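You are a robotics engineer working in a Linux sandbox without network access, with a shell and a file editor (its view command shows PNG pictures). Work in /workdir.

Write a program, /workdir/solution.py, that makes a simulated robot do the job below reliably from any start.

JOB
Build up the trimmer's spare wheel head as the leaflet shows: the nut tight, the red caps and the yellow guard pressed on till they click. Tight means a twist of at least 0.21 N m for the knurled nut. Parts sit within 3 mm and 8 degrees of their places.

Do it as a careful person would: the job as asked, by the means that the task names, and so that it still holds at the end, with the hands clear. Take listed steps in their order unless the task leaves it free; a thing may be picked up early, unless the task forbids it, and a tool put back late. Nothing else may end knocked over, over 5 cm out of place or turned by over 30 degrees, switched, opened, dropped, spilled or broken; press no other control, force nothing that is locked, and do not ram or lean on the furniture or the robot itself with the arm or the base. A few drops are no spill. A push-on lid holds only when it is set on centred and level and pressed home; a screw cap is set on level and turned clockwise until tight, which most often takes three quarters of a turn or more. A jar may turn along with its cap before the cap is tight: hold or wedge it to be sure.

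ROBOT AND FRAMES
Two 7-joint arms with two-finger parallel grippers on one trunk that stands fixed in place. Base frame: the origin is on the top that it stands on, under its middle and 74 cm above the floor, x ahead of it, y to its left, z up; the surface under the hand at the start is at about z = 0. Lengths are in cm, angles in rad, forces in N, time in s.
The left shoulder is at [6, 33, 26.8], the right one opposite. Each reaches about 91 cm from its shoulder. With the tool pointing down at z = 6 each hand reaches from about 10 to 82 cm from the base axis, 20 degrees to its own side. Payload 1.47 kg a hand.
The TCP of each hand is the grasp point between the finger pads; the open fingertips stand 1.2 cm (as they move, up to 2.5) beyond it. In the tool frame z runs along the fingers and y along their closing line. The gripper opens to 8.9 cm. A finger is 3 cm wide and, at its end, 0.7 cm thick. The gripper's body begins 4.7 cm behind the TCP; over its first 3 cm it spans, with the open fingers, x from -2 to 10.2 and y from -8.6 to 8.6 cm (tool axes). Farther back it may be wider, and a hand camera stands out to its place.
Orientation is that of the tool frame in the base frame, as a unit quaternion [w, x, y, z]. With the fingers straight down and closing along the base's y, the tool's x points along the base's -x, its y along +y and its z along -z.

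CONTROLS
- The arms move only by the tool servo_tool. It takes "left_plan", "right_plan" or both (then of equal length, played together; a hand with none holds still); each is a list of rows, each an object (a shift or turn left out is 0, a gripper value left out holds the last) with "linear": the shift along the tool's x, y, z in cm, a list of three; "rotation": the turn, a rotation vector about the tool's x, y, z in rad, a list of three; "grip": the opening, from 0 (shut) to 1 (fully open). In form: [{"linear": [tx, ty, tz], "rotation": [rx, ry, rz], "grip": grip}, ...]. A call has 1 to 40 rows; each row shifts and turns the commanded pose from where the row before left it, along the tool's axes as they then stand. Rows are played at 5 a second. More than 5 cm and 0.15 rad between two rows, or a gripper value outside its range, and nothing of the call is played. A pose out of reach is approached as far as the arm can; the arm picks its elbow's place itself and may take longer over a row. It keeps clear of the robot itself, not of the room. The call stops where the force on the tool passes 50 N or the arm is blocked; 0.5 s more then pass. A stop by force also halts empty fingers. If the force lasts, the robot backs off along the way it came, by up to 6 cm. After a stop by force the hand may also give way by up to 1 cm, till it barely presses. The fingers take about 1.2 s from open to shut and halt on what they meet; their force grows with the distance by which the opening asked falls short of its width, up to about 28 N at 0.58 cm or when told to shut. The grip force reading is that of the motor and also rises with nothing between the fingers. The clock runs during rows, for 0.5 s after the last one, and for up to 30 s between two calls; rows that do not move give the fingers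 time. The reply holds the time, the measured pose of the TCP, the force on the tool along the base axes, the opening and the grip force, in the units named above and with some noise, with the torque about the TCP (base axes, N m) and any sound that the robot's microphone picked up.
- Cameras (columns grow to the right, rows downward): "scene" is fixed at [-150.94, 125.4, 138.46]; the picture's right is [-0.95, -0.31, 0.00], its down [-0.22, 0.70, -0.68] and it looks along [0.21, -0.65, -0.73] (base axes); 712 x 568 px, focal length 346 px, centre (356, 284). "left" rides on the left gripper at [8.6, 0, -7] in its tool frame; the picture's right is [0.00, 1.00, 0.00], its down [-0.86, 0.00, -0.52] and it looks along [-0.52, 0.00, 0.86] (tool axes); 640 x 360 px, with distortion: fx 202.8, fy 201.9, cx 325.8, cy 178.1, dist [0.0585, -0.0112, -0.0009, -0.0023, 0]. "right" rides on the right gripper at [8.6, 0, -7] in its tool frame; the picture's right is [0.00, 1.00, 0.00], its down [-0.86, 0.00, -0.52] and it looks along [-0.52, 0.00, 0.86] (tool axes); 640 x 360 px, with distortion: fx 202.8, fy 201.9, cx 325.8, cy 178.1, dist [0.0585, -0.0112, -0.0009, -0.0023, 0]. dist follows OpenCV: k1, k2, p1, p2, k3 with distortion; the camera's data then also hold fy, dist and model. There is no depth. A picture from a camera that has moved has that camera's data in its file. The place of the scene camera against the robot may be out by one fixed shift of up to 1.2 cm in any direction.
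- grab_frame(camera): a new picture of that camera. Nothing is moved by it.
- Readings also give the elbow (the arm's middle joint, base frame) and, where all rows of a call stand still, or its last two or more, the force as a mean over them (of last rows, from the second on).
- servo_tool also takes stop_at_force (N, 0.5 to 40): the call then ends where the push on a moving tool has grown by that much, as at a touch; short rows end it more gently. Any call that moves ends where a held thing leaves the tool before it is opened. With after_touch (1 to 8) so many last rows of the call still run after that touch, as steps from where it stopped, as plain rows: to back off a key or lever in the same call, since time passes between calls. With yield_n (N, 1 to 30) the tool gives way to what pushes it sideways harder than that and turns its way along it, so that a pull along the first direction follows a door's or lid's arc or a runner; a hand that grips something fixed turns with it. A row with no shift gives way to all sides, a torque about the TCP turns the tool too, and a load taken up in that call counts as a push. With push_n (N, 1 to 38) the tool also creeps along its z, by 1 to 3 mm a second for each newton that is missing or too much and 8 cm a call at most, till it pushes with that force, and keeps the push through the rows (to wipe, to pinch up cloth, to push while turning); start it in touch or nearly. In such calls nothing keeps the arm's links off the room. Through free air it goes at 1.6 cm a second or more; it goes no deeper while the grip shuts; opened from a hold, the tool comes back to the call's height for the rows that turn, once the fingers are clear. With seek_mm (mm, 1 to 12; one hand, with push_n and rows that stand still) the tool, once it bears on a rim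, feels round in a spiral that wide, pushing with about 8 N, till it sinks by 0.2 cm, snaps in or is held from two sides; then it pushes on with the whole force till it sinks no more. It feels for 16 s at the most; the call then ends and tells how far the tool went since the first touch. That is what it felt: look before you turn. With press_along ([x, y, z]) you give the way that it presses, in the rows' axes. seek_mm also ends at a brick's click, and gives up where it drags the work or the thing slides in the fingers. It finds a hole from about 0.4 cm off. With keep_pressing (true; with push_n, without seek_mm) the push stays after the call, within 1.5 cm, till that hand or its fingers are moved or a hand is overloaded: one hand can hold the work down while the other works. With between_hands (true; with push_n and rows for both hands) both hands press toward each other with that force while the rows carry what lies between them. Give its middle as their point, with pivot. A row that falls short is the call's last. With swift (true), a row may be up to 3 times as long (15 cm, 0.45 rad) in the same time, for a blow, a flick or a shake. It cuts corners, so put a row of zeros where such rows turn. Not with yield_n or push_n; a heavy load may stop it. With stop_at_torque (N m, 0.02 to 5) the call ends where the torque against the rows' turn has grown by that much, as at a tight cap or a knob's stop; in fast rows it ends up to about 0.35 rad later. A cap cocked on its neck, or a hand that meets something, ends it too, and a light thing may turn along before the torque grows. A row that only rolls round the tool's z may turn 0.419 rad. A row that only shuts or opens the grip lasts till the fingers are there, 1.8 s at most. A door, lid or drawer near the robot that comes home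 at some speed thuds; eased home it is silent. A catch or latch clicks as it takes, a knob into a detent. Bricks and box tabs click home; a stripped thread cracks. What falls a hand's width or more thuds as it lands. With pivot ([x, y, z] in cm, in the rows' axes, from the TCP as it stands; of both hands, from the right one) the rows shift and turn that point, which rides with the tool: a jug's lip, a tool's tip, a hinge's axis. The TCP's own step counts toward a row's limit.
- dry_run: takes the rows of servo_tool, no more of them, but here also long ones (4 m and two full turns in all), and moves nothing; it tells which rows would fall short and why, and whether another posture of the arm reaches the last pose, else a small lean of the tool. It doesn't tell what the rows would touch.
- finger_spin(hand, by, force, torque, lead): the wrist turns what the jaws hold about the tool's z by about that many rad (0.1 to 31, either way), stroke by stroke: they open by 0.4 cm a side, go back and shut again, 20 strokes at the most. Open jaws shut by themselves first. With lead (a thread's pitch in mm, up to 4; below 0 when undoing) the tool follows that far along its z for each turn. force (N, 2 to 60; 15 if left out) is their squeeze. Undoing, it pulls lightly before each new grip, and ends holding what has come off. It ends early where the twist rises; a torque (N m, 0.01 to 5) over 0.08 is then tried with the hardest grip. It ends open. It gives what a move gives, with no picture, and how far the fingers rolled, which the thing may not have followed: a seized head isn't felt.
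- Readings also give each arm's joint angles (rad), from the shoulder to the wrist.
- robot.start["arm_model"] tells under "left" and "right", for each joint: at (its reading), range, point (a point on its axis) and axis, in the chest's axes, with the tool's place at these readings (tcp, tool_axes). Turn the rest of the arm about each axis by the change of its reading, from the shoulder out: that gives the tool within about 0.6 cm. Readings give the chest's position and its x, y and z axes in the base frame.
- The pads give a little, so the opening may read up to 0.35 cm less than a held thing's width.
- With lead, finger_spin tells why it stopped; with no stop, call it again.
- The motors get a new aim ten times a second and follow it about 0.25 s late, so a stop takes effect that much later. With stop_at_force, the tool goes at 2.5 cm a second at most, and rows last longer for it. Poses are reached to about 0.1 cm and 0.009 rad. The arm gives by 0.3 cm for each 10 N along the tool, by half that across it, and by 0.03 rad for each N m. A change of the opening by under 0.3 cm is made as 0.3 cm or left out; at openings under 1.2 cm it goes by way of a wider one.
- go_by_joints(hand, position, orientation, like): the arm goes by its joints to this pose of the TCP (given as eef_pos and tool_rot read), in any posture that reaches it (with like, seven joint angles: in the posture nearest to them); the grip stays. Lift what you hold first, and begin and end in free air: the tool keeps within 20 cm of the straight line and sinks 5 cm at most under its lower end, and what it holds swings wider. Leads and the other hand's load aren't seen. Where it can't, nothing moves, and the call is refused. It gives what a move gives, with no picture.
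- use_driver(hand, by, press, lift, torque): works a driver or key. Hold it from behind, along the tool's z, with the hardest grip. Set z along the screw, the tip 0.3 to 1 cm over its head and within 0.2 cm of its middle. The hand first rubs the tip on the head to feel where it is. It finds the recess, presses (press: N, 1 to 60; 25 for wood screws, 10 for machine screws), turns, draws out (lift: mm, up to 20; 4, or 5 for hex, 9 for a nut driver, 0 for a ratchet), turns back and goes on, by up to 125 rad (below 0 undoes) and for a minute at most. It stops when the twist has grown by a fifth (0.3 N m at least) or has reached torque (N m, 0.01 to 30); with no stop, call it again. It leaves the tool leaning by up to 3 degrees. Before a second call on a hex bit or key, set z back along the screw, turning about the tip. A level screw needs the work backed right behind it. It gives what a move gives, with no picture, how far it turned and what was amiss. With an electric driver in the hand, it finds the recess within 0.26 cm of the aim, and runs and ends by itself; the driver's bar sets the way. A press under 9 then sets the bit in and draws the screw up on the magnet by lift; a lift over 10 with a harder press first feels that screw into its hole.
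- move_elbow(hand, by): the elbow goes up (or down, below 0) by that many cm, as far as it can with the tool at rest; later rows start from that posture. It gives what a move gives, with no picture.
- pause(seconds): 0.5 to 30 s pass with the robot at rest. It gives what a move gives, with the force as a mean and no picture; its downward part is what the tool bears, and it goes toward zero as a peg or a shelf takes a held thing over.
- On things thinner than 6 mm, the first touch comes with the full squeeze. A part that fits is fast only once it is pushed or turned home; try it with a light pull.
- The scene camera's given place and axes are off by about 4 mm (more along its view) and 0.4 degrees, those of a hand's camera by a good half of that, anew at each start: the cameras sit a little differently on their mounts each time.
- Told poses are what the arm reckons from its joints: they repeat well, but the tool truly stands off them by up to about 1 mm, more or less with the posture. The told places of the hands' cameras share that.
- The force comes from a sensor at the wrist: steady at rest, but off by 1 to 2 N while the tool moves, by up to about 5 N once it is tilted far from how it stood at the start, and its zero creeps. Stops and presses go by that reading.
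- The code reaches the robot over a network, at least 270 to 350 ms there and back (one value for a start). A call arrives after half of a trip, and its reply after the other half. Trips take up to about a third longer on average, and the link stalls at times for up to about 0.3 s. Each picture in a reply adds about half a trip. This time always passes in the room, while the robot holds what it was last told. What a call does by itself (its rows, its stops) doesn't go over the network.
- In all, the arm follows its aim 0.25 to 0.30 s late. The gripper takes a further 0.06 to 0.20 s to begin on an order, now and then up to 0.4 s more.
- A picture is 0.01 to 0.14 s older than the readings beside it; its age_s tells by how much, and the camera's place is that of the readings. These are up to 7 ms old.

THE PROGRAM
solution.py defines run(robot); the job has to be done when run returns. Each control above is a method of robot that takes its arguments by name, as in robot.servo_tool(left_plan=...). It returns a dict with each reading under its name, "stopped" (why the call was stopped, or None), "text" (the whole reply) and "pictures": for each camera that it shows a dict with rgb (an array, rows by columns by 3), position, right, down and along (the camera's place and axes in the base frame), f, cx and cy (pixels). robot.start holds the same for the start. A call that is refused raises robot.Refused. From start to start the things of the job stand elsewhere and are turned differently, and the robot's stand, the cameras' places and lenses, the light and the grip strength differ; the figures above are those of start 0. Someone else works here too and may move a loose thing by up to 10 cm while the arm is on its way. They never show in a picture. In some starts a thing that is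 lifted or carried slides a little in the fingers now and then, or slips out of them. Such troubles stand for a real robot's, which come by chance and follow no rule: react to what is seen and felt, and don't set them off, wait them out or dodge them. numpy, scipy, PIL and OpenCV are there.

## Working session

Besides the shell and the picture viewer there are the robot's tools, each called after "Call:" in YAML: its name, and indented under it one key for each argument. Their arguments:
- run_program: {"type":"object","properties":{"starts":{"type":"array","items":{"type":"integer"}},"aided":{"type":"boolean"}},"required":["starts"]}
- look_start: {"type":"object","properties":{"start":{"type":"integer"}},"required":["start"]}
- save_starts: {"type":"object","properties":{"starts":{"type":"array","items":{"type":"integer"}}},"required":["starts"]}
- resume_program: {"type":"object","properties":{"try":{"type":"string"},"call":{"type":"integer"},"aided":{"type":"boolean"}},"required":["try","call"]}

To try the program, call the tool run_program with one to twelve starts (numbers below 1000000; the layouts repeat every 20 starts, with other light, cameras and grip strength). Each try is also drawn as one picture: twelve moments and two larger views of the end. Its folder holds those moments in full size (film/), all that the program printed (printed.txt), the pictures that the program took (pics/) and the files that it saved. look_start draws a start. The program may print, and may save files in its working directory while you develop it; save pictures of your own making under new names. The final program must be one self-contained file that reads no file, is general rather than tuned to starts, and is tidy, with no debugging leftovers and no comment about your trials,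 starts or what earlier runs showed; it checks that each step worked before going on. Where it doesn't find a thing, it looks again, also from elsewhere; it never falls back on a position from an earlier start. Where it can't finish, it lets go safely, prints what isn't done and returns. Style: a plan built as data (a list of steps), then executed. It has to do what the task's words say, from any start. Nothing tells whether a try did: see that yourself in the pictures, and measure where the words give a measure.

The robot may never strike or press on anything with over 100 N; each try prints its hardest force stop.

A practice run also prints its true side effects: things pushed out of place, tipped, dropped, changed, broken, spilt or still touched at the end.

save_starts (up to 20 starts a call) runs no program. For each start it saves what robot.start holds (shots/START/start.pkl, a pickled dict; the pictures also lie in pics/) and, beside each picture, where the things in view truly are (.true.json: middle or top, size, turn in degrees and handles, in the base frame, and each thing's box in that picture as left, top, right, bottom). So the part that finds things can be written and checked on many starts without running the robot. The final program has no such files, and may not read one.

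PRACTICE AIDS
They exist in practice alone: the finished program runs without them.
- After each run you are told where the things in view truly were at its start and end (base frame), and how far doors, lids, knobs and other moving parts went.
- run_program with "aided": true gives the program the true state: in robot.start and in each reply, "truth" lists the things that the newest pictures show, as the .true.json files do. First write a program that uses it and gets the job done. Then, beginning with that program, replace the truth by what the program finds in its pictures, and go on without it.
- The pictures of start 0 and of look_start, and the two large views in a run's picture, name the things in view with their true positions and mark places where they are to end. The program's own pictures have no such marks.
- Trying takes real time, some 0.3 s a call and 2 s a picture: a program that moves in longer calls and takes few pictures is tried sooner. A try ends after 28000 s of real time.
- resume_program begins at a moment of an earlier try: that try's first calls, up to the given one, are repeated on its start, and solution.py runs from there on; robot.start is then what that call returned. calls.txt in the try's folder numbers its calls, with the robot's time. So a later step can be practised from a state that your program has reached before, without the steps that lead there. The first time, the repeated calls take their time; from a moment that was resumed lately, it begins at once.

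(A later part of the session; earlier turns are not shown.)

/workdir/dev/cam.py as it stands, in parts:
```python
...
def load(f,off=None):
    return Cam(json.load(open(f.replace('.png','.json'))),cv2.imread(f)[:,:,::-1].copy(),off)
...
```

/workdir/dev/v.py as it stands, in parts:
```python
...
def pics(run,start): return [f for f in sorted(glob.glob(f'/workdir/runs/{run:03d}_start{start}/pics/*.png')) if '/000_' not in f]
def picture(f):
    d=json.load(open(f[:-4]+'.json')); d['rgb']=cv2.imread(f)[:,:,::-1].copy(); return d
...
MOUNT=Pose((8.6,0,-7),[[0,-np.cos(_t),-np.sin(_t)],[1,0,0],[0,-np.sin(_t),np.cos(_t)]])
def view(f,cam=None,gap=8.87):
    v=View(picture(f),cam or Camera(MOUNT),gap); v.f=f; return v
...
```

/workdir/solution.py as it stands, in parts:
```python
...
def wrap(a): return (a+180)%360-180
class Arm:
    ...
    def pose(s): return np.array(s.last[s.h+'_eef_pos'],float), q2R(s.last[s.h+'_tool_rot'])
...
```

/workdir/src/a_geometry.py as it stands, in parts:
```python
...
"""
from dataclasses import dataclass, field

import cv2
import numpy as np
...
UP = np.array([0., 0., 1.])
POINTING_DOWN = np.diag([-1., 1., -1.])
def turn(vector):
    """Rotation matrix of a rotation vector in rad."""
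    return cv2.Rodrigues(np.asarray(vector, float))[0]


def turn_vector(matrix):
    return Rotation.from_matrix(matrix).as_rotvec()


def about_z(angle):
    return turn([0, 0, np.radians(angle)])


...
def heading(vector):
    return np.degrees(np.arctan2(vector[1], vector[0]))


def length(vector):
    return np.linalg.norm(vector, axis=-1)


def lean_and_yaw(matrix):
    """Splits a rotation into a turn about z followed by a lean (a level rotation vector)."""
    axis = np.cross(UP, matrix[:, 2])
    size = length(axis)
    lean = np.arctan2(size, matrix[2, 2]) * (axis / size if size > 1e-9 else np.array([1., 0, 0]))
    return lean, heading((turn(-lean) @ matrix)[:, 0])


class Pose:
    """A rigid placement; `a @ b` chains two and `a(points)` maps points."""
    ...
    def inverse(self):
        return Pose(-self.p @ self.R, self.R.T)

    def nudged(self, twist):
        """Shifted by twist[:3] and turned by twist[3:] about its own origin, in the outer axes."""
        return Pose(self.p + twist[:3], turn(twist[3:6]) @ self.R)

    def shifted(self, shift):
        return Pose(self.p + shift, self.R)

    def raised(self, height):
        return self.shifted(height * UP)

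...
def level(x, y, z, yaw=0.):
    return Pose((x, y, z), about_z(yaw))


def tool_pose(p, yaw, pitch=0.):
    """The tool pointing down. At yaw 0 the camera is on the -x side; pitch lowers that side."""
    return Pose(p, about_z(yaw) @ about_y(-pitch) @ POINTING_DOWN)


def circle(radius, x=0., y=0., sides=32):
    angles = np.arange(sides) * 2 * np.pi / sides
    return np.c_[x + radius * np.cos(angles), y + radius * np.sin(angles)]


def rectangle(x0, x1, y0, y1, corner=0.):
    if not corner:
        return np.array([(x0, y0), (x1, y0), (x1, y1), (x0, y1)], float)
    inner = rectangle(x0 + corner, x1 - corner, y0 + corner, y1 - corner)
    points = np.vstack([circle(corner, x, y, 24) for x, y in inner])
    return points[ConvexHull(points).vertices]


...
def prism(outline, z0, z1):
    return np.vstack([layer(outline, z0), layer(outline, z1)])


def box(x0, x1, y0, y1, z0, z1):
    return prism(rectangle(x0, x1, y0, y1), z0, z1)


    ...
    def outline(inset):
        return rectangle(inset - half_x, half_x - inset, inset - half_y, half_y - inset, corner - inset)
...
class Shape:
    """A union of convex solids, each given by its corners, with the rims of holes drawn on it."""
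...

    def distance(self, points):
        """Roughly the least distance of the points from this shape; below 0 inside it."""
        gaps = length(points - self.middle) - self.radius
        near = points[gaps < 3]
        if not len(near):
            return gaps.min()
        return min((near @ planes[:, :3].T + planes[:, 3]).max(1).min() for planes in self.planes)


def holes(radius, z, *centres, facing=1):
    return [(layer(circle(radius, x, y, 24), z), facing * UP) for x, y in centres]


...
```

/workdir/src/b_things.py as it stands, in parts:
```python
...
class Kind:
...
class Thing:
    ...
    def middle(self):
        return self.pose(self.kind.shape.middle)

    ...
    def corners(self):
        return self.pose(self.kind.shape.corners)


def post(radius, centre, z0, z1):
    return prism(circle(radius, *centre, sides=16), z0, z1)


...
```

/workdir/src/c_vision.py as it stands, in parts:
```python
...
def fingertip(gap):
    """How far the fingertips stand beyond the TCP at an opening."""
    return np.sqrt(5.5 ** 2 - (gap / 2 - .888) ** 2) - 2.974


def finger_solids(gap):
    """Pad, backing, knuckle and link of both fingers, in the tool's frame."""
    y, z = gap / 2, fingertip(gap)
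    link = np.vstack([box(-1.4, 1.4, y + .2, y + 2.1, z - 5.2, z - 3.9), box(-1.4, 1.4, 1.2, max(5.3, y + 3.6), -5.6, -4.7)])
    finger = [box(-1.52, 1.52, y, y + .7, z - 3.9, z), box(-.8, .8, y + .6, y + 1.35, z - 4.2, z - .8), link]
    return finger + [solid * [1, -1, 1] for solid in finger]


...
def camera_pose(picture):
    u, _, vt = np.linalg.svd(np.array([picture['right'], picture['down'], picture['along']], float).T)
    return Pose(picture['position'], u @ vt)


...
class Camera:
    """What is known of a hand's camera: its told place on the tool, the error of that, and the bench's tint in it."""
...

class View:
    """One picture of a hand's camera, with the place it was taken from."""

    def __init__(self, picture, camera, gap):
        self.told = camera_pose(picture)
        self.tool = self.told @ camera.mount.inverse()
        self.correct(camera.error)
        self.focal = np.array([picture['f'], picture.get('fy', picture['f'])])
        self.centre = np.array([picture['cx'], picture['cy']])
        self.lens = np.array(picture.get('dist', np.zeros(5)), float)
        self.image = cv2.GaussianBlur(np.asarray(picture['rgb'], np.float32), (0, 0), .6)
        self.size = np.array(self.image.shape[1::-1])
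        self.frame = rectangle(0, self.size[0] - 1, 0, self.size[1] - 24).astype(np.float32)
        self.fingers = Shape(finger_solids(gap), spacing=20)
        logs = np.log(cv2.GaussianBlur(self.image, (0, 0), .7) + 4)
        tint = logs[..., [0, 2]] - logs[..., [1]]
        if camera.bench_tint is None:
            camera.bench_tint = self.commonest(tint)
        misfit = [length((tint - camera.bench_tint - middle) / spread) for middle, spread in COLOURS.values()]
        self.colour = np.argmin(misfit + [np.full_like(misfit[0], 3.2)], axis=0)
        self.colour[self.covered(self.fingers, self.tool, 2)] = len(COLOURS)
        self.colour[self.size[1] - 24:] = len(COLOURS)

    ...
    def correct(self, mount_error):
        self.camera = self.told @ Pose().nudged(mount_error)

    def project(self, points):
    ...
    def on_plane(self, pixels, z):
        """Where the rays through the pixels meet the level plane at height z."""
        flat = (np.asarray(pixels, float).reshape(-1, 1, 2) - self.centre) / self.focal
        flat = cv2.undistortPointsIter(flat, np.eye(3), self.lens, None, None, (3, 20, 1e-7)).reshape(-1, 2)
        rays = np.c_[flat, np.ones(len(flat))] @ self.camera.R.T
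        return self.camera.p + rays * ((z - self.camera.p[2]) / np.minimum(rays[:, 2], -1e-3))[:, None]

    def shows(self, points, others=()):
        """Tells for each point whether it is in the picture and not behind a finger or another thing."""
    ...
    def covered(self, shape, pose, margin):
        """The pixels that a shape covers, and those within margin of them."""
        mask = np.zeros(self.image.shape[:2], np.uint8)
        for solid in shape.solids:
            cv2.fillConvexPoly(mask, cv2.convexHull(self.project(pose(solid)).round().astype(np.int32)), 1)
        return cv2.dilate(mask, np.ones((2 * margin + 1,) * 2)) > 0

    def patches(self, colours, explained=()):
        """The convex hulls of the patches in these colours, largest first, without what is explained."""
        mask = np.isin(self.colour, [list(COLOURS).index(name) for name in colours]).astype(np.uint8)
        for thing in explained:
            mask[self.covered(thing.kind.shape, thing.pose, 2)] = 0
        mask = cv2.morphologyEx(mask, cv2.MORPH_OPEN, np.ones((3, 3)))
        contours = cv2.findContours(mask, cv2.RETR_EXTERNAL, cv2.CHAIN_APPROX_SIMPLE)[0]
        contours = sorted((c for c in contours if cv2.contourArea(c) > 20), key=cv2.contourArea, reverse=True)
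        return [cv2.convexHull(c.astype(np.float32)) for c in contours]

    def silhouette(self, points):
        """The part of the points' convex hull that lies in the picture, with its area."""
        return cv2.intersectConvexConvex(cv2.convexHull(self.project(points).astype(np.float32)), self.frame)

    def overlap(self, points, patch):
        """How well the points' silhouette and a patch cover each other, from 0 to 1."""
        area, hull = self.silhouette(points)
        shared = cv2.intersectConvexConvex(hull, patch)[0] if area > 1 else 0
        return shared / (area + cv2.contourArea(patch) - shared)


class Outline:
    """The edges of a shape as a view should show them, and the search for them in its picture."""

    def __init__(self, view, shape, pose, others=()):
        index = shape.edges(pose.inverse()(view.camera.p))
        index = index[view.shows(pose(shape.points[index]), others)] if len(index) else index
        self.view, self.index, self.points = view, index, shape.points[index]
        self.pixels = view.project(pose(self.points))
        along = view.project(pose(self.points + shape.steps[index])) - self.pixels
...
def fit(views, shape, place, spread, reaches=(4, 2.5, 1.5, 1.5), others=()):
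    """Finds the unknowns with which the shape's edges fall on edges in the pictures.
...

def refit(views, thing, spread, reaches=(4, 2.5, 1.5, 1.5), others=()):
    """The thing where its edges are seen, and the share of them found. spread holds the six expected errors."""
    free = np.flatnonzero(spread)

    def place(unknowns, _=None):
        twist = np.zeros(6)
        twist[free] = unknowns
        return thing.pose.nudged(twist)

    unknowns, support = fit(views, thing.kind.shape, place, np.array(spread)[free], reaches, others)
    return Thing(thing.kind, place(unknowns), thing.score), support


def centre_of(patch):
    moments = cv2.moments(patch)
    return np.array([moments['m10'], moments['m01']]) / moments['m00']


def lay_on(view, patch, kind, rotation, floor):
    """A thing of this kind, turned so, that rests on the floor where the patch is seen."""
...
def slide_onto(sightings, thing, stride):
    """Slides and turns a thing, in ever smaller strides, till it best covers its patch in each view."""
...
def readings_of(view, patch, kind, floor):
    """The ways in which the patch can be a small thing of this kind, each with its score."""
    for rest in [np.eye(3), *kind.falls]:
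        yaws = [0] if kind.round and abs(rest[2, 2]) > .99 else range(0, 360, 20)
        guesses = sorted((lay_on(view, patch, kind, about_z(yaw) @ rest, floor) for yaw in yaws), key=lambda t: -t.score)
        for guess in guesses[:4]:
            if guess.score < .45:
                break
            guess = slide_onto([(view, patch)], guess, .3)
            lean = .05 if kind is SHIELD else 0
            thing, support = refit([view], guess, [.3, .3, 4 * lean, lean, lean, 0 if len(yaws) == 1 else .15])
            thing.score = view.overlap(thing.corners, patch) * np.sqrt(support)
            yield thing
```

```bash
cd /workdir; tail -14 runs/008_start2/solution.py; python - <<'E'
s=open('/workdir/src/c_vision.py').read()
a=s.index('    def silhouette(self'); b=s.index('class Outline')
s=s[:a]+'''    def overlap(self, points, patch):
        """How well the points' silhouette and a patch cover each other in the picture, from 0 to 1."""
        hulls = [cv2.convexHull(self.project(points).astype(np.float32))[:, 0], patch[:, 0]]
        both = np.clip(np.vstack(hulls), 0, self.size - [1, 24])
        scale = 120 / (np.ptp(both, axis=0) + 1)
        first, second = [cv2.fillConvexPoly(np.zeros((120, 120), np.uint8), ((hull - both.min(0)) * scale * 8).astype(np.int32),
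                                            1, shift=3) for hull in hulls]
        return np.count_nonzero(first & second) / max(np.count_nonzero(first | second), 1)


'''+s[b:]
s=s.replace("        self.frame = rectangle(0, self.size[0] - 1, 0, self.size[1] - 24).astype(np.float32)\n","")
open('/workdir/src/c_vision.py','w').write(s)
E
cat > src/d_bench.py <<'E'


# ---------------------------------------------------------------- what is where

SHOULDERS = {'left': np.array([6., 33.]), 'right': np.array([6., -33.])}
ROBOT_BODY = Thing(Kind('robot', (), Shape(
    [post(radius, centre, 0, height) for centre in SHOULDERS.values() for radius, height in ((6.4, 1.5), (5, 34))]
    + [post(8.3, (-3, 0), 0, 8), post(5, (-3, 0), 0, 60)], spacing=1.5)), Pose())


class Trouble(Exception):
    """A step can't go on as planned."""


def within(point, outline):
    """How far a point lies inside the convex hull of an outline, seen from above; below 0 outside it."""
    hull = cv2.convexHull(outline[:, :2].astype(np.float32))
    return cv2.pointPolygonTest(hull, (float(point[0]), float(point[1])), True)


class Bench:
    """The things on the bench, as last seen."""

    def __init__(self):
        self.leaflet = self.casting = None
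        self.boards = []
        self.loose = []
        self.fitted = []

    @property
    def things(self):
        return [thing for thing in (self.leaflet, self.casting, *self.boards, *self.loose, *self.fitted) if thing]

    def floor(self, point):
        """The height of the top that lies under a point."""
        bases = self.boards + [thing for thing in self.loose if thing.kind is BLOCK]
        tops = [thing.pose(solid) for thing in bases for solid in thing.kind.shape.solids]
        if self.casting:
            tops += [self.casting.pose(solid) for solid in CASTING.shape.solids[:2]]
        return max([0.] + [top[:, 2].max() for top in tops if within(point, top) > 0])

    def in_work_area(self, view, point):
        return 4 < point[0] < 62 and abs(point[1]) < 62 and view.shows(point[None], [self.leaflet, ROBOT_BODY])[0]

    def find_leaflet(self, view):
        for patch in view.patches(LEAFLET.colours)[:3]:
            guess = lay_on(view, patch, LEAFLET, np.eye(3), 0)
            guess = slide_onto([(view, patch)], guess, 8)
            if guess.score > .7 and 30 < guess.pose.p[0] < 75:
                self.leaflet = refit([view], guess, [1, 1, 0, 0, .02, .03], (8, 4, 2))[0]
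                return True
        return False

    def large_thing(self, view, patch, kind, yaws):
        guesses = [lay_on(view, patch, kind, about_z(yaw), 0) for yaw in yaws]
        guess = max((slide_onto([(view, patch)], guess, 2) for guess in guesses), key=lambda thing: thing.score)
        thing, support = refit([view], guess, [.6, .6, 0, 0, 0, .06], (8, 4, 2.5, 2))
        thing.score = guess.score * np.sqrt(support) * view.shows(thing.corners).mean()
        return thing

    def find_casting(self, view):
        patches = [patch for patch in view.patches(CASTING.colours, [self.leaflet]) if cv2.contourArea(patch) > 150
                   and self.in_work_area(view, view.on_plane(centre_of(patch), 2)[0])]
        if patches:
            patch = cv2.convexHull(np.vstack(patches))
            rough = self.large_thing(view, patch, CASTING, (0, 45, 90, 135))
            ends = [Thing(CASTING, rough.pose @ level(0, 0, 0, yaw)) for yaw in (0, 180)]
            casting, support = max((refit([view], end, [.3, .3, 0, 0, 0, .02]) for end in ends), key=lambda r: r[1])
            if rough.score > .4:
                self.casting = casting
        return self.casting is not None

    def note_boards(self, view):
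        for patch in view.patches(BOARD.colours, [self.leaflet])[:2]:
            if cv2.contourArea(patch) > 3000 and self.in_work_area(view, view.on_plane(centre_of(patch), .9)[0]):
                board = self.large_thing(view, patch, BOARD, (-30, 0, 30))
                same = [known for known in self.boards if length(known.middle - board.middle) < 18]
                if board.score > .45 or (board.score > .2 and not same):
                    self.boards = [known for known in self.boards if known not in same] + [board]

    def small_things(self, view):
        """The parts and the block that can be told in a view."""
        found = []
        for kind in [BLOCK, *PARTS]:
            known = [thing for thing in self.fitted if set(thing.kind.colours) & set(kind.colours)]
            for patch in view.patches(kind.colours, known):
                spot = view.on_plane(centre_of(patch), 2)[0]
                extent = cv2.minEnclosingCircle(patch)[1] * ((spot - view.camera.p) @ view.camera.R[:, 2]) / view.focal[0]
                if .45 < extent / kind.shape.radius < 1.7 and self.in_work_area(view, spot):
                    floors = {self.floor(view.on_plane(centre_of(patch), z)[0]) for z in (1.5, 5.4)} | {min(self.floor(spot), .9)}
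                    found += [thing for floor in floors for thing in readings_of(view, patch, kind, floor)
                              if thing.score > .38 and self.stands(thing)]
        kept = []
        for thing in sorted(found, key=lambda thing: -thing.score):
            if not any(self.clash(view, thing, other) for other in kept):
                kept.append(thing)
        return kept

    def stands(self, thing):
        foot = thing.corners[:, 2].min()
        if thing.kind is BLOCK:
            return abs(foot - .9) < .1
        return abs(foot - self.floor(thing.middle)) < (.9 if thing.kind is SHIELD else .1)

    @staticmethod
    def clash(view, one, other):
        """Two readings that can't both be true: they stand for the same piece of the picture."""
        if not set(one.kind.colours) & set(other.kind.colours):
            return False
        return view.overlap(one.corners, cv2.convexHull(view.project(other.corners).astype(np.float32))) > .25
E
cat > /tmp/t.py <<'E'
exec(open('dev/v.py').read())
import time,sys
NM={'feed wheel':'spare feed wheel','pinch wheel':'spare pinch wheel'}
for s in range(int(sys.argv[1]),20,2):
    run=8+s//10; T=json.load(open(f'runs/{run:03d}_start{s}/truth.json')); F=pics(run,s); t0=time.time()
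    cl,cr=Camera(MOUNT),Camera(MOUNT); V=[view(F[k],cl if k<4 else cr) for k in range(6)]
    B=Bench(); assert B.find_leaflet(V[1]); assert B.find_casting(V[0])
    ca=[t for t in T if 'casting' in t['name']][0]
    o=f"{s} cast {B.casting.pose.p[:2]-ca['centre'][:2]} {B.casting.pose.yaw:.1f} {B.casting.score:.2f}"
    for v in V[:1]+V[2:]: B.note_boards(v)
    for b in B.boards:
        t=min([t for t in T if t['name'] in('wheel board','guard board')],key=lambda t:abs(t['centre'][1]-b.pose.p[1])); o+=f" board {b.pose.p[:2]-t['centre'][:2]} {(b.pose.yaw-t['yaw']+45)%90-45:.1f}"
    print(o); seen={}; o=''
    for k in (0,2,3,4,5):
        for th in B.small_things(V[k]):
            if th.kind is BLOCK: continue
            c=[(length(th.middle[:2]-t['centre'][:2]),i) for i,t in enumerate(T) if t['name']==NM.get(th.kind.name,th.kind.name)]; d,i=min(c); t=T[i]
            dy=0 if th.kind.round else wrap(th.pose.yaw-t['yaw']-90)
            if d>1 or abs(dy)>8 or abs(th.pose.tilt-t['tilt'])>14: o+=f"\n   BAD v{k} {th.kind.name} {th.middle.round(1)} d{d:.1f} dy{dy:.0f} tilt{th.pose.tilt:.0f} sc{th.score:.2f}"
            else: seen.setdefault(i,[]).append(round(th.score,2))
    print('  ',' '.join(f"{t['name'].split()[-1 if 'wheel' not in t['name'] else 1]}{max(seen.get(i,[0])):.2f}x{len(seen.get(i,[]))}" for i,t in enumerate(T) if 'board' not in t['name'] and 'head' not in t['name']),round(time.time()-t0),o)
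E
export OMP_NUM_THREADS=1; python /tmp/t.py 0 > /tmp/o0 2>&1 & OMP_NUM_THREADS=1 python /tmp/t.py 1 > /tmp/o1 2>&1; wait; cat /tmp/o0 /tmp/o1
```

```text
    def shot(a,tag):
        a.show(tag); a.grab(); T.extend(a.truth)
    R.move([30,-45,25],-90); 
    L.move([31,5,24],90); shot(L,'s')
    C=near(T,'head casting',(0,0))['centre']
    L.move([33,C[1],26],0,25); shot(L,'leaflet')
    L.move([31,25,24],90,0); shot(L,'s')
    L.move([31,43,24],90,0); shot(L,'s')
    R.move([31,-12,24],-90,0); shot(R,'s')
    R.move([31,-32,24],-90,0); shot(R,'s')
    U=[]
    for t in T:
        if not any(u['name']==t['name'] and np.linalg.norm(np.array(u['centre'])-t['centre'])<1 for u in U): U.append(t)
    json.dump(U,open('truth.json','w'))
0 cast [ 0.193 -0.122] -0.1 1.00 board [ 0.23  -0.153] -0.3 board [-0.323  0.168] -0.1
   bush0.79x2 shield0.69x3 feed0.73x2 pinch0.75x1 guide0.78x3 cap0.71x3 nut0.62x2 guard0.77x3 bush0.68x1 cap0.71x1 1 
   BAD v0 flanged bush [16.3 21.5  0.8] d0.2 dy0 tilt101 sc0.56
   BAD v2 pinch wheel [29.1 13.2  2.4] d29.0 dy0 tilt0 sc0.41
   BAD v4 pinch wheel [28.8  0.6  2.4] d17.3 dy0 tilt0 sc0.48
2 cast [ 0.107 -0.051] 0.2 1.00 board [ 0.116 -0.051] 0.2 board [ 0.241 -0.193] 0.5
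   bush0.75x2 bush0.71x1 shield0.68x2 feed0.72x2 pinch0.70x1 guide0.84x3 cap0.71x2 cap0.00x0 nut0.63x1 guard0.74x3 2 
   BAD v0 spindle cap [24.6 44.9  1.8] d0.6 dy0 tilt90 sc0.75
   BAD v0 flanged bush [40.3 29.5  0.8] d0.2 dy0 tilt101 sc0.57
   BAD v2 spindle cap [24.6 45.1  1.8] d0.4 dy0 tilt90 sc0.74
   BAD v2 pinch wheel [28.  17.9  2.4] d28.2 dy0 tilt0 sc0.42
   BAD v3 spindle cap [24.7 45.4  1.7] d0.2 dy0 tilt180 sc0.65
4 cast [-0.174 -0.237] 0.1 1.00 board [-0.206 -0.24 ] 0.0 board [0.097 0.232] 0.0
   bush0.68x2 bush0.61x1 shield0.55x2 feed0.74x2 pinch0.65x1 guide0.80x3 cap0.75x2 cap0.76x2 nut0.59x2 guard0.76x3 1 
   BAD v2 spindle cap [31.1 32.   1.7] d0.4 dy0 tilt180 sc0.74
   BAD v2 pinch wheel [28.7 13.   2.4] d27.5 dy0 tilt0 sc0.44
   BAD v3 feed wheel [40.6 29.8  1.5] d57.8 dy0 tilt0 sc0.39
   BAD v4 pinch wheel [29.   0.6  2.4] d15.2 dy0 tilt0 sc0.44
6 cast [-0.112 -0.267] 0.3 1.00 board [-0.035 -0.248] 0.4 board [0.06 0.37] -0.0
   bush0.69x1 shield0.71x3 feed0.73x1 pinch0.71x2 guide0.79x3 cap0.73x3 guard0.79x1 bush0.58x3 cap0.82x2 nut0.68x2 1 
   BAD v0 pinch wheel [29.   6.7  5.2] d32.5 dy0 tilt0 sc0.44
   BAD v0 finger guard [34.3 41.8  3. ] d0.8 dy136 tilt0 sc0.43
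   BAD v2 pinch wheel [29.  13.   2.4] d38.8 dy0 tilt0 sc0.41
   BAD v4 pinch wheel [28.9  1.   2.4] d26.9 dy0 tilt0 sc0.46
8 cast [0.048 0.453] -0.0 1.00 board [0.121 0.368] -0.3 board [0.017 0.323] -0.3
   bush0.67x1 bush0.77x2 shield0.71x2 feed0.74x2 pinch0.71x2 guide0.83x3 cap0.75x1 cap0.71x3 nut0.62x1 guard0.79x3 1 
   BAD v0 flanged bush [30.3 24.8  1.7] d0.5 dy0 tilt101 sc0.62
   BAD v0 pinch wheel [29.   7.   5.2] d34.4 dy0 tilt0 sc0.49
   BAD v0 dust shield [37.5 30.3  2. ] d1.0 dy0 tilt3 sc0.46
   BAD v4 pinch wheel [29.   0.8  2.4] d28.2 dy0 tilt0 sc0.43
10 cast [0.147 0.013] -0.1 1.00 board [0.245 0.064] 0.1 board [-0.173 -0.261] 0.2
   bush0.75x1 shield0.76x2 feed0.80x2 pinch0.73x2 guide0.77x2 cap0.80x2 nut0.69x2 guard0.71x2 bush0.77x2 cap0.80x2 1 
   BAD v0 spindle cap [22.4 34.5  1.8] d0.3 dy0 tilt90 sc0.75
   BAD v0 dust shield [33.3 29.2  1.9] d1.3 dy1 tilt1 sc0.56
   BAD v0 pinch wheel [28.1 -1.1  5.2] d23.5 dy0 tilt0 sc0.40
   BAD v3 finger guard [31.9 36.8  3. ] d0.2 dy180 tilt0 sc0.76
   BAD v4 flanged bush [ 29.8 -33.5   1.7] d0.3 dy0 tilt101 sc0.64
12 cast [0.064 0.155] 0.2 1.00 board [0.115 0.077] 0.1 board [-0.095 -0.024] -0.3
   bush0.79x2 shield0.65x2 feed0.76x2 pinch0.73x2 guide0.78x2 cap0.75x2 cap0.74x1 guard0.78x2 bush0.73x2 nut0.61x2 1 
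   BAD v0 finger guard [32.2 34.5  3. ] d1.1 dy131 tilt0 sc0.39
   BAD v2 spindle cap [32.2 24.5  1.7] d0.0 dy0 tilt180 sc0.60
14 cast [ 0.15  -0.444] 0.0 1.00 board [ 0.266 -0.52 ] 0.3 board [-0.18  -0.006] -0.6
   bush0.65x1 shield0.61x2 feed0.75x2 pinch0.73x2 guide0.70x2 cap0.77x2 cap0.74x2 nut0.62x2 guard0.68x1 bush0.64x2 1 
   BAD v0 finger guard [35.8 26.8  3. ] d1.0 dy-2 tilt0 sc0.67
   BAD v4 flanged bush [ 38.2 -36.9   1.7] d0.4 dy0 tilt101 sc0.49
16 cast [ 0.089 -0.202] 0.0 1.00 board [ 0.239 -0.28 ] 0.2 board [-0.124 -0.11 ] 0.2
   bush0.60x2 bush0.67x2 shield0.70x2 feed0.70x2 pinch0.68x2 guide0.80x2 cap0.74x2 cap0.78x1 nut0.56x2 guard0.73x3 1 
   BAD v0 spindle cap [25.8 30.2  1.8] d0.8 dy0 tilt90 sc0.80
   BAD v0 pinch wheel [28.1 -1.3  5.2] d20.2 dy0 tilt0 sc0.41
   BAD v2 spindle cap [25.7 30.5  1.7] d0.4 dy0 tilt180 sc0.74
18 cast [ 0.155 -0.535] -0.1 1.00 board [ 0.208 -0.672] -0.5 board [-0.257 -0.035] -0.2
   bush0.55x3 bush0.52x1 shield0.56x1 feed0.65x2 pinch0.64x2 guide0.75x2 cap0.70x2 cap0.77x3 nut0.60x2 guard0.78x3 1 
   BAD v0 dust shield [33.2 24.5  1.9] d0.2 dy180 tilt3 sc0.57
   BAD v0 pinch wheel [28.2 -1.6  5.2] d19.4 dy0 tilt0 sc0.40
1 cast [0.005 0.182] 0.2 1.00 board [0.011 0.132] 0.1 board [0.033 0.153] -0.3
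   bush0.78x3 bush0.73x1 shield0.79x2 feed0.75x2 pinch0.74x2 guide0.81x3 cap0.79x2 cap0.76x1 nut0.67x2 guard0.77x2 1 
   BAD v2 spindle cap [32.8 22.2  1.7] d0.1 dy0 tilt180 sc0.65
   BAD v3 finger guard [36.  30.3  3. ] d0.8 dy90 tilt0 sc0.58
   BAD v4 flanged bush [ 35.4 -38.1   1.7] d0.2 dy0 tilt101 sc0.50
3 cast [-0.038 -0.164] 0.0 1.00 board [ 0.099 -0.36 ] 0.0 board [0.226 0.161] 0.0
   shield0.65x2 feed0.72x2 pinch0.70x2 guide0.84x3 cap0.76x2 cap0.80x3 nut0.61x2 guard0.80x3 bush0.60x1 bush0.54x1 1 
   BAD v0 pinch wheel [28.1 -1.3  5.2] d21.1 dy0 tilt0 sc0.39
   BAD v4 flanged bush [ 20.6 -33.    1.7] d0.5 dy0 tilt101 sc0.42
Traceback (most recent call last):
  File "/tmp/t.py", line 7, in <module>
    B=Bench(); assert B.find_leaflet(V[1]); assert B.find_casting(V[0])
                                                   ~~~~~~~~~~~~~~^^^^^^
AssertionError
```

```bash
cd /workdir; python - <<'E'
s=open('src/c_vision.py').read()
a=s.index('def refit('); b=s.index('def centre_of(')
s=s[:a]+'''def refit(views, thing, spread, reaches=(4, 2.5, 1.5, 1.5), others=(), axes=np.eye(3)):
    """The thing where its edges are seen, and the share of them found.

    spread holds the expected errors of its place and turn, along and about the given axes.
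    """
    free = np.flatnonzero(spread)
    basis = np.kron(np.eye(2), axes)[:, free]

    def place(unknowns, _=None):
        return thing.pose.nudged(basis @ unknowns)

    unknowns, support = fit(views, thing.kind.shape, place, np.array(spread)[free], reaches, others)
    return Thing(thing.kind, place(unknowns), thing.score), support


'''+s[b:]
s=s.replace('''    def patches(self, colours, explained=()):
        """The convex hulls of the patches in these colours, largest first, without what is explained."""
        mask = np.isin(self.colour, [list(COLOURS).index(name) for name in colours]).astype(np.uint8)
''','''    def coloured(self, colours):
        return np.isin(self.colour, [list(COLOURS).index(name) for name in colours])

    def fill(self, thing):
        """The share of a thing's silhouette that has its colours."""
        inside = self.covered(thing.kind.shape, thing.pose, 0) & (self.colour != HIDDEN)
        return np.count_nonzero(inside & self.coloured(thing.kind.colours)) / max(np.count_nonzero(inside), 1)

    def patches(self, colours, explained=()):
        """The convex hulls of the patches in these colours, largest first, without what is explained."""
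        mask = self.coloured(colours).astype(np.uint8)
''')
s=s.replace("self.colour[self.covered(self.fingers, self.tool, 2)] = len(COLOURS)","self.colour[self.covered(self.fingers, self.tool, 2)] = HIDDEN").replace("self.colour[self.size[1] - 24:] = len(COLOURS)","self.colour[self.size[1] - 24:] = HIDDEN")
s=s.replace("class View:","HIDDEN = -1\n\n\nclass View:")
s=s.replace("            thing.score = view.overlap(thing.corners, patch) * np.sqrt(support)\n","            thing.score = view.overlap(thing.corners, patch) * np.sqrt(support) * (1 if rest[2, 2] > .99 else .9)\n")
open('src/c_vision.py','w').write(s)
s=open('src/d_bench.py').read()
a=s.index('    def small_things(')
s=s[:a]+'''    def readings(self, view, kinds):
        """All the ways in which patches of a view can be loose things of these kinds."""
        found = []
        for kind in kinds:
            for patch in view.patches(kind.colours, [thing for thing in self.fitted if alike(thing.kind, kind)]):
                spot = view.on_plane(centre_of(patch), 2)[0]
                extent = cv2.minEnclosingCircle(patch)[1] * ((spot - view.camera.p) @ view.camera.R[:, 2]) / view.focal[0]
                if .45 < extent / kind.shape.radius < 1.9 and self.in_work_area(view, spot):
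                    floors = {self.floor(view.on_plane(centre_of(patch), z)[0]) for z in (1.5, 5.4)}
                    for floor in floors | {min(self.floor(spot), .9)}:
                        for thing in readings_of(view, patch, kind, floor):
                            if thing.score > .36 and self.stands(thing):
                                thing.score *= .7 if floor > 1.7 else 1
                                found.append(thing)
        return sorted(found, key=lambda thing: -thing.score)

    def stands(self, thing):
        foot = thing.corners[:, 2].min()
        if thing.kind is BLOCK:
            return abs(foot - .9) < .1
        return abs(foot - self.floor(thing.middle)) < (.9 if thing.kind is SHIELD else .1)

    def note(self, view):
        """Brings the list of boards and loose things up to date with a view; returns what it can be read as."""
        self.note_boards(view)
        self.loose = [thing for thing in self.loose if view.fill(thing) > .25
                      or view.shows(thing.corners, [other for other in self.things if other is not thing]).mean() < .4]
        wanted = {kind: kind.count - sum(thing.kind is kind for thing in self.fitted) for kind in (BLOCK, *PARTS)}
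        readings, fresh = self.readings(view, [kind for kind in wanted if wanted[kind]]), []
        for thing in readings:
            rivals = [known for known in self.loose if clash(view, thing, known)]
            if not any(known in fresh or known.score > thing.score + .12 for known in rivals):
                self.loose = [known for known in self.loose if known not in rivals] + [thing]
                fresh.append(thing)
        ranked = sorted(self.loose, key=lambda thing: -thing.score - .1 * (thing in fresh))
        self.loose = [thing for kind in wanted for thing in [t for t in ranked if t.kind is kind][:wanted[kind]]]
        return readings

    def obstacles(self, but=None):
        return [thing for thing in self.things if thing is not but] + [ROBOT_BODY]

    def free_spots(self, shoulder, near):
        """Flat places with room around them, where a hand can work upright; the nearest first."""
        spots = [np.array([x, y]) for x in range(14, 42, 2) for y in range(-52, 54, 2) if 25 < length((x, y) - shoulder) < 44]
        for spot in sorted(spots, key=lambda spot: length(spot - near[:2])):
            floors = {self.floor(point) for point in circle(4, *spot, sides=12)}
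            if len(floors) == 1 and all(within(spot, thing.corners) < (-5 if thing in self.loose else -7)
                                        for thing in self.things if thing.kind is not BOARD):
                yield np.array([*spot, floors.pop()])
'''
s=s.replace('''class Bench:''','''def alike(one, other):
    return bool(set(one.colours) & set(other.colours))


def clash(view, one, other):
    """Two readings that can't both be true, as they stand for the same piece of the picture."""
    return (alike(one.kind, other.kind) and length(one.middle - other.middle) < 6
            and view.overlap(one.corners, cv2.convexHull(view.project(other.corners).astype(np.float32))) > .2)


class Bench:''')
open('src/d_bench.py','w').write(s)
s=open('src/a_geometry.py').read()
s=s.replace("from dataclasses import dataclass, field\n","from dataclasses import dataclass, field\nfrom functools import lru_cache\n")
a=s.index('    def distance(self'); b=s.index('def holes(')
s=s[:a]+'''    def contains(self, points):
        """Tells whether any of the points lies inside this shape."""
        for corners, planes in zip(self.solids, self.planes):
            near = points[((points > corners.min(0)) & (points < corners.max(0))).all(1)]
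            if len(near) and (near @ planes[:, :3].T + planes[:, 3]).max(1).min() < 0:
                return True
        return False


def collides(shape, pose, things):
    """Tells whether a shape so placed cuts into the bench top or into one of the things."""
    corners = pose(shape.corners)
    low, high = corners.min(0), corners.max(0)
    if low[2] < 0:
        return True
    for thing in things:
        if (thing.corners.min(0) < high).all() and (thing.corners.max(0) > low).all():
            other, relative = thing.kind.shape, pose.inverse() @ thing.pose
            if shape.contains(relative(other.points)) or other.contains(relative.inverse()(shape.points)):
                return True
    return False


'''+s[b:]
open('src/a_geometry.py','w').write(s)
E
cat > src/e_hand.py <<'E'


# ---------------------------------------------------------------- a hand

FULL_GAP = 8.87
HAND_BODY = [box(-2.6, 2.6, -5.3, 5.3, -7.7, -4.7), box(-3.7, 3.7, -5.3, 5.3, -17, -7.7), box(-6, -3.5, -2.5, 2.5, -12, -8),
             box(2.6, 10.7, -4.5, 4.5, -11, -5.6), prism(circle(5, sides=8), -30, -17)]


def grown(solids, sideways, lengthways):
    steps = box(-sideways, sideways, -sideways, sideways, -lengthways, lengthways)
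    clouds = [(solid[:, None] + steps).reshape(-1, 3) for solid in solids]
    return Shape([cloud[ConvexHull(cloud).vertices] for cloud in clouds], spacing=.5)


@lru_cache(maxsize=None)
def hand_shape(gap, sideways, lengthways=.12):
    """The hand at an opening, with a margin around it."""
    return grown(finger_solids(gap) + HAND_BODY, sideways, lengthways)


@lru_cache(maxsize=None)
def with_margin(kind, margin):
    return grown(kind.shape.solids, margin, margin)


def attitude(pose):
    """The tool's yaw, and its lean in the axes so turned."""
    lean, yaw = lean_and_yaw(pose.R @ POINTING_DOWN)
    return yaw, about_z(-yaw) @ lean


def backed(pose, distance):
    return pose @ Pose((0, 0, -distance))


class Dropped(Trouble):
    """The part is no longer between the fingers."""


class Hand:
    def __init__(self, robot, name):
        self.robot, self.name = robot, name
        self.side = 1 if name == 'left' else -1
        self.shoulder = SHOULDERS[name]
        self.load = None        # the part in the fingers, placed in the tool's frame
        self.clicked = False
        self.read(robot.start)
        self.camera = Camera(self.pose.inverse() @ camera_pose(robot.start['pictures'][name]))

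    def read(self, reply):
        w, x, y, z = reply[f'{self.name}_tool_rot']
        self.pose = Pose(reply[f'{self.name}_eef_pos'], Rotation.from_quat([x, y, z, w]).as_matrix())
        self.gap = reply[f'{self.name}_finger_gap']
        self.last_joint = np.degrees(reply[f'{self.name}_joint angles'][6])
        self.clicked |= 'snap' in reply['text'] or 'click' in reply['text']
        if self.load and self.gap < max(self.load.kind.grip.width - .6, .1):
            name, self.load = self.load.kind.name, None
            raise Dropped(f'the {name} slipped out of the fingers')
        return reply

    @property
    def held(self):
        """The part in the fingers, placed in the base frame."""
        return Thing(self.load.kind, self.pose @ self.load.pose)

    def bearing(self, pose):
        return heading(pose.p[:2] - self.shoulder)

    def wind(self, pose):
        """The tool's yaw against the arm's bearing; the wrist can take it from 0 to 360."""
        return (attitude(pose)[0] - self.bearing(pose)) % 360

    def suits(self, pose):
        """Tells whether the arm can take a pose without folding up, stretching out or winding its wrist to the end."""
        wrist = backed(pose, 24.7).p
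        out = length(wrist[:2] - self.shoulder)
        return 15 < out < 66 and np.hypot(out - 7.6, wrist[2] - 26.8) > 13.6 and 15 < self.wind(pose) < 345

    def path(self, goals, step, turn_step=7.5):
        """Poses in even steps from the present one through the goals, never turning the wrist past its ends."""
        here, poses = self.pose, []
        yaw, lean = attitude(here)
        rough = self.bearing(here) + 180 + self.side * self.last_joint
        yaw = rough + wrap(yaw - rough)
        for goal in goals:
            goal_yaw, goal_lean = attitude(goal)
            swing = wrap(goal_yaw - yaw)
            if abs(swing) > 5:
                swing = self.bearing(goal) + self.wind(goal) - yaw
            turning = abs(swing) + np.degrees(length(goal_lean - lean))
            count = max(1, int(np.ceil(max(length(goal.p - here.p) / step, turning / turn_step))))
            poses += [Pose(here.p + (goal.p - here.p) * share,
                           about_z(yaw + swing * share) @ turn(lean + (goal_lean - lean) * share) @ POINTING_DOWN)
                      for share in np.arange(1, count + 1) / count]
            here, yaw, lean = goal, yaw + swing, goal_lean
        return poses

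    def rows(self, poses):
        steps = [a.inverse() @ b for a, b in zip([self.pose] + poses, poses)]
        return [{'linear': step.p.tolist(), 'rotation': turn_vector(step.R).tolist()} for step in steps]

    def reaches(self, goals):
        for coarseness in (1, 2, 4):
            rows = self.rows(self.path(goals, 8 * coarseness, 20 * coarseness))
            if len(rows) <= 40:
                break
        try:
            return 'every row is in reach' in self.robot.dry_run(**{f'{self.name}_plan': rows})['text']
        except self.robot.Refused:
            return False

    def servo(self, rows, **options):
        return self.read(self.robot.servo_tool(**{f'{self.name}_plan': rows}, **options))

    def move(self, goal, step=4., gap=None, **options):
        """Goes straight to a pose. Returns whether the way was free."""
        rows = self.rows(self.path([goal], step))
        if gap is not None:
            rows[0]['grip'] = min(gap / FULL_GAP, 1.)
        for first in range(0, len(rows), 40):
            if self.servo(rows[first:first + 40], **options)['stopped']:
                return False
        return True

    def go(self, goal, step=4., gap=None):
        """A move through free air."""
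        for _ in range(2):
            if not self.move(goal, step, gap):
                raise Trouble(f'the {self.name} hand was stopped on its way')
            if length(self.pose.p - goal.p) < .4:
                return
        if length(self.pose.p - goal.p) > 1.5:
            raise Trouble(f'the {self.name} hand fell short of its aim')

    def settle(self, goal, tolerance):
        for _ in range(5):
            miss = goal @ self.pose.inverse()
            if length(goal.p[:2] - self.pose.p[:2]) < tolerance and length(turn_vector(miss.R)) < .006:
                break
            self.move(goal)

    def feel_to(self, goal, step=.1):
        """Creeps to a pose. Returns whether it touched something on the way."""
        return not self.move(goal, step, stop_at_force=4)

    def set_gap(self, gap):
        self.servo([{'grip': min(gap / FULL_GAP, 1.)}])

    def release(self, slack):
        """Lets go of the part; returns it as it then stands."""
        thing, self.load = self.held, None
        self.set_gap(self.gap + 2 * slack)
        return thing

    def look(self):
        return View(self.robot.grab_frame(camera=self.name)['pictures'][self.name], self.camera, self.gap)
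E
cat > src/f_job.py <<'E'


# ---------------------------------------------------------------- the work

HOVER = 7.8                                              # a part's underside, just over the spindles
ROOM = [(.8, .8), (.6, .45), (.4, .25), (.25, .1)]       # slack of each finger and margin around the hand, roomiest first


@dataclass
class Step:
    what: str
    kind: Kind
    seat: Pose              # the part's place on the casting
    fasten: str = None      # how it is made fast once it is set on


@dataclass
class Grasp:
    pose: Pose
    gap: float
    final: bool             # the part can go on the casting as so held
    cost: float


def grasp_poses(thing):
    """The tool's poses for taking a thing, each with its pitch on the thing and whether it stays so held."""
    kind, grip = thing.kind, thing.kind.grip
    reach = fingertip(grip.width)
    if thing.pose.tilt < 30:
        for yaw in range(0, 360, 15) if kind.round else (grip.yaw, grip.yaw + 180):
            for pitch in (0, 10, 20, 28, -10, -20, -28):
                tips = np.array(grip.tips) + UP * max(0, .3 + 1.4 * np.sin(np.radians(abs(pitch))) - grip.tips[2])
                yield thing.pose @ backed(tool_pose(tips, yaw, pitch), reach), 3 * bool(pitch) + abs(pitch) / 20, not pitch
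        return
    up, foot = thing.pose.R[:, 2], thing.corners[:, 2].min()
    for yaw in range(0, 360, 15) if thing.pose.tilt > 150 else (heading(up) + 180, heading(up)):
        for pitch in (10, 0, 20, 28, -10, -20, -28):
            tips = np.array([*thing.pose((0, 0, 1.9 if thing.pose.tilt < 150 else 0))[:2],
                             foot + .25 + 1.4 * np.sin(np.radians(abs(pitch)))])
            facing = np.cos(np.radians(yaw - heading(up))) < 0
            yield backed(tool_pose(tips, yaw, pitch), reach), abs(pitch - 8) / 20 + 4 * (not facing), False


class Fitter:
    def __init__(self, robot):
        self.robot, self.bench = robot, Bench()
        self.hands = [Hand(robot, name) for name in SHOULDERS]
        self.at_work = None

    # ------------------------------------------------------------ getting about

    def way_is_clear(self, hand, goals, gap):
        things = self.bench.obstacles()
        shape = hand_shape(round(gap, 1), 1., 1.2)
        ends = goals[0].p, goals[-1].p
        for pose in hand.path(goals, 2, 12)[len(hand.path(goals[:1], 2, 12)):]:
            if not hand.suits(pose) and min(length(pose.p - end) for end in ends) > 2 or collides(shape, pose, things):
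                return False
            if hand.load and collides(with_margin(hand.load.kind, 1.), pose @ hand.load.pose, things):
                return False
        return True

    def route(self, hand, goal, gap):
        """Poses that lead up, over everything in the way and down to the goal; None if there are none."""
        start, middle = hand.pose, np.array([30., 24 * hand.side])
        for detour in range(2):
            for lift in (0, 2, 4, 6, 9, 13, 18):
                height = max(start.p[2], goal.p[2]) + lift
                if lift and height > 30:
                    break
                first, last = [Pose((*end.p[:2], height), end.R) for end in (start, goal)]
                if not lift:
                    first, last = start, goal
                turns = [[]] if not detour else [[Pose((*spot, height), end.R) for end in (start, goal)]
                                                 for spot in (start.p[:2], goal.p[:2], middle)]
                for via in turns:
                    if self.way_is_clear(hand, [first, *via, last], gap):
                        return [first, *via, last, goal]
        return None

    def travel(self, hand, goal, gap=None):
        if self.at_work is not hand:
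            other, self.at_work = self.at_work, None
            if other:
                self.travel(other, tool_pose((29, 48 * other.side, 24), 90 * other.side))
            self.at_work = hand
        goals = self.route(hand, goal, max(hand.gap, gap or 0))
        if goals is None:
            raise Trouble(f'no free way for the {hand.name} hand')
        for pose in goals:
            if length(pose.p - hand.pose.p) > .3 or length(turn_vector(pose.R.T @ hand.pose.R)) > .02:
                hand.go(pose, 3. if hand.load else 4.5, gap)
        if gap is not None and abs(hand.gap - gap) > .3:
            hand.set_gap(gap)

    def look_from(self, hand, position, yaw, pitch=0):
        self.travel(hand, tool_pose(position, yaw, pitch), FULL_GAP)
        return hand.look()

    # ------------------------------------------------------------ finding things

    def survey(self):
        left, right = self.hands
        for hand in (right, left):
            hand.go(Pose((min(hand.pose.p[0], 31), hand.pose.p[1], max(hand.pose.p[2], 26)), hand.pose.R))
        self.at_work = right
        if not any(self.bench.find_leaflet(self.look_from(left, (31, y, 26), 0, 25)) for y in (3, 15, -9)):
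            raise Trouble('the leaflet was not found')
        middle = self.bench.leaflet.pose.p[1]
        if not any(self.bench.find_casting(self.look_from(left, (x, middle + y, 24), 90))
                   for x, y in ((31, -3), (31, -11), (31, 8), (24, -3))):
            raise Trouble('the casting was not found')
        for hand in self.hands:
            self.calibrate(hand)
            for y in (20, 38):
                self.bench.note(self.look_from(hand, (31, self.bench.casting.pose.p[1] + (y - 6) * hand.side, 24), 90 * hand.side))

    def calibrate(self, hand):
        """Finds how the hand's camera sits on its mount, from views of the casting with the tool turned."""
        casting = self.bench.casting
        views = [self.look_from(hand, casting.pose((0, 0, 13.5)) + about_z(yaw) @ (2, 0, 0), yaw)
                 for yaw in (0, 90 * hand.side, 180 * hand.side)]

        def place(unknowns, view):
            view.correct(unknowns[:6])
            return casting.pose.nudged(np.array([*unknowns[6:8], 0, 0, 0, unknowns[8]]))

        unknowns, support = fit(views, CASTING.shape, place, [.25] * 3 + [.005] * 3 + [.4, .4, .01], (10, 7, 4, 2.5, 1.5, 1.5))
        if support < .35:
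            raise Trouble(f'the {hand.name} camera could not be checked on the casting')
        hand.camera.error = unknowns[:6]
        casting.pose = place(unknowns, views[0])

    def known(self, kind):
        return [thing for thing in self.bench.loose if thing.kind is kind]

    def find(self, kind):
        """A loose part of this kind; where none is known, the hands look all over the bench."""
        middle = self.bench.casting.pose.p[1]
        stations = [(hand, (x, middle + y * hand.side, z), yaw * hand.side)
                    for x, z, yaw, ys in ((31, 24, 90, (-4, 14, 32)), (26, 20, 0, (0, 20, 36)), (32, 20, 180, (0, 20, 36)))
                    for hand in sorted(self.hands, key=lambda hand: hand is not self.at_work) for y in ys]
        for hand, position, yaw in stations:
            if self.known(kind):
                break
            if hand.suits(tool_pose(position, yaw)):
                self.bench.note(self.look_from(hand, position, yaw))
        if not self.known(kind):
            raise Trouble(f'the {kind.name} was not found')
        return min(self.known(kind), key=lambda thing: thing.pose.tilt > 30)

    # ------------------------------------------------------------ taking a part

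    def room(self, pose, width, things):
        """The index of the roomiest way for the hand to stand open at a pose; None if it can't."""
        for index, (slack, margin) in enumerate(ROOM):
            if not collides(hand_shape(round(width + 2 * slack, 1), margin), pose, things):
                return index
        return None

    def plan_grasp(self, hand, thing):
        things, width = self.bench.obstacles(but=thing), thing.kind.grip.width
        grasps = []
        for pose, cost, final in grasp_poses(thing):
            if hand.suits(pose) and not (grasps and cost > min(grasp.cost for grasp in grasps) + 3):
                room = self.room(pose, width, things)
                if room is not None:
                    cost += room * room * .5 + abs(hand.wind(pose) - hand.wind(hand.pose)) / 200 + abs(hand.wind(pose) - 180) / 300
                    grasps.append(Grasp(pose, width + 2 * ROOM[room][0], final, cost))
        for grasp in sorted(grasps, key=lambda grasp: grasp.cost)[:25]:
            way = self.route(hand, backed(grasp.pose, 6), grasp.gap)
            if way and hand.reaches(way + [grasp.pose]):
                return grasp
        return None

    def inspect(self, hand, thing, over):
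        """Looks at a part from two sides. Returns it as it stands, with the views; None if it isn't there."""
        sides = sorted((over @ level(0, 0, 0, roll) for roll in (-70, 70, -40, 40)),
                       key=lambda pose: (abs(wrap(hand.wind(pose) - hand.wind(over))) < 50, abs(hand.wind(pose) - hand.wind(hand.pose))))
        sides = [pose for pose in sides if hand.suits(pose) and abs(hand.wind(pose) - hand.wind(over)) < 90
                 and not collides(hand_shape(FULL_GAP, 1., 1.2), pose, self.bench.obstacles())]
        views, readings = [], [thing]
        for pose in (sides[0] if sides else backed(over, 6), over):
            self.travel(hand, pose, FULL_GAP)
            views.append(hand.look())
            readings += [other for other in self.bench.note(views[-1])
                         if other.kind is thing.kind and length(other.middle - thing.middle) < 2.5][:6]
        return self.best_reading(views, readings), views

    def best_reading(self, views, readings):
        kind = readings[0].kind
        others = [thing for thing in self.bench.things if thing.kind is not BOARD and thing.kind is not LEAFLET
                  and not (thing.kind is kind and length(thing.middle - readings[0].middle) < 2.5)]
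        fits = []
        for reading in readings:
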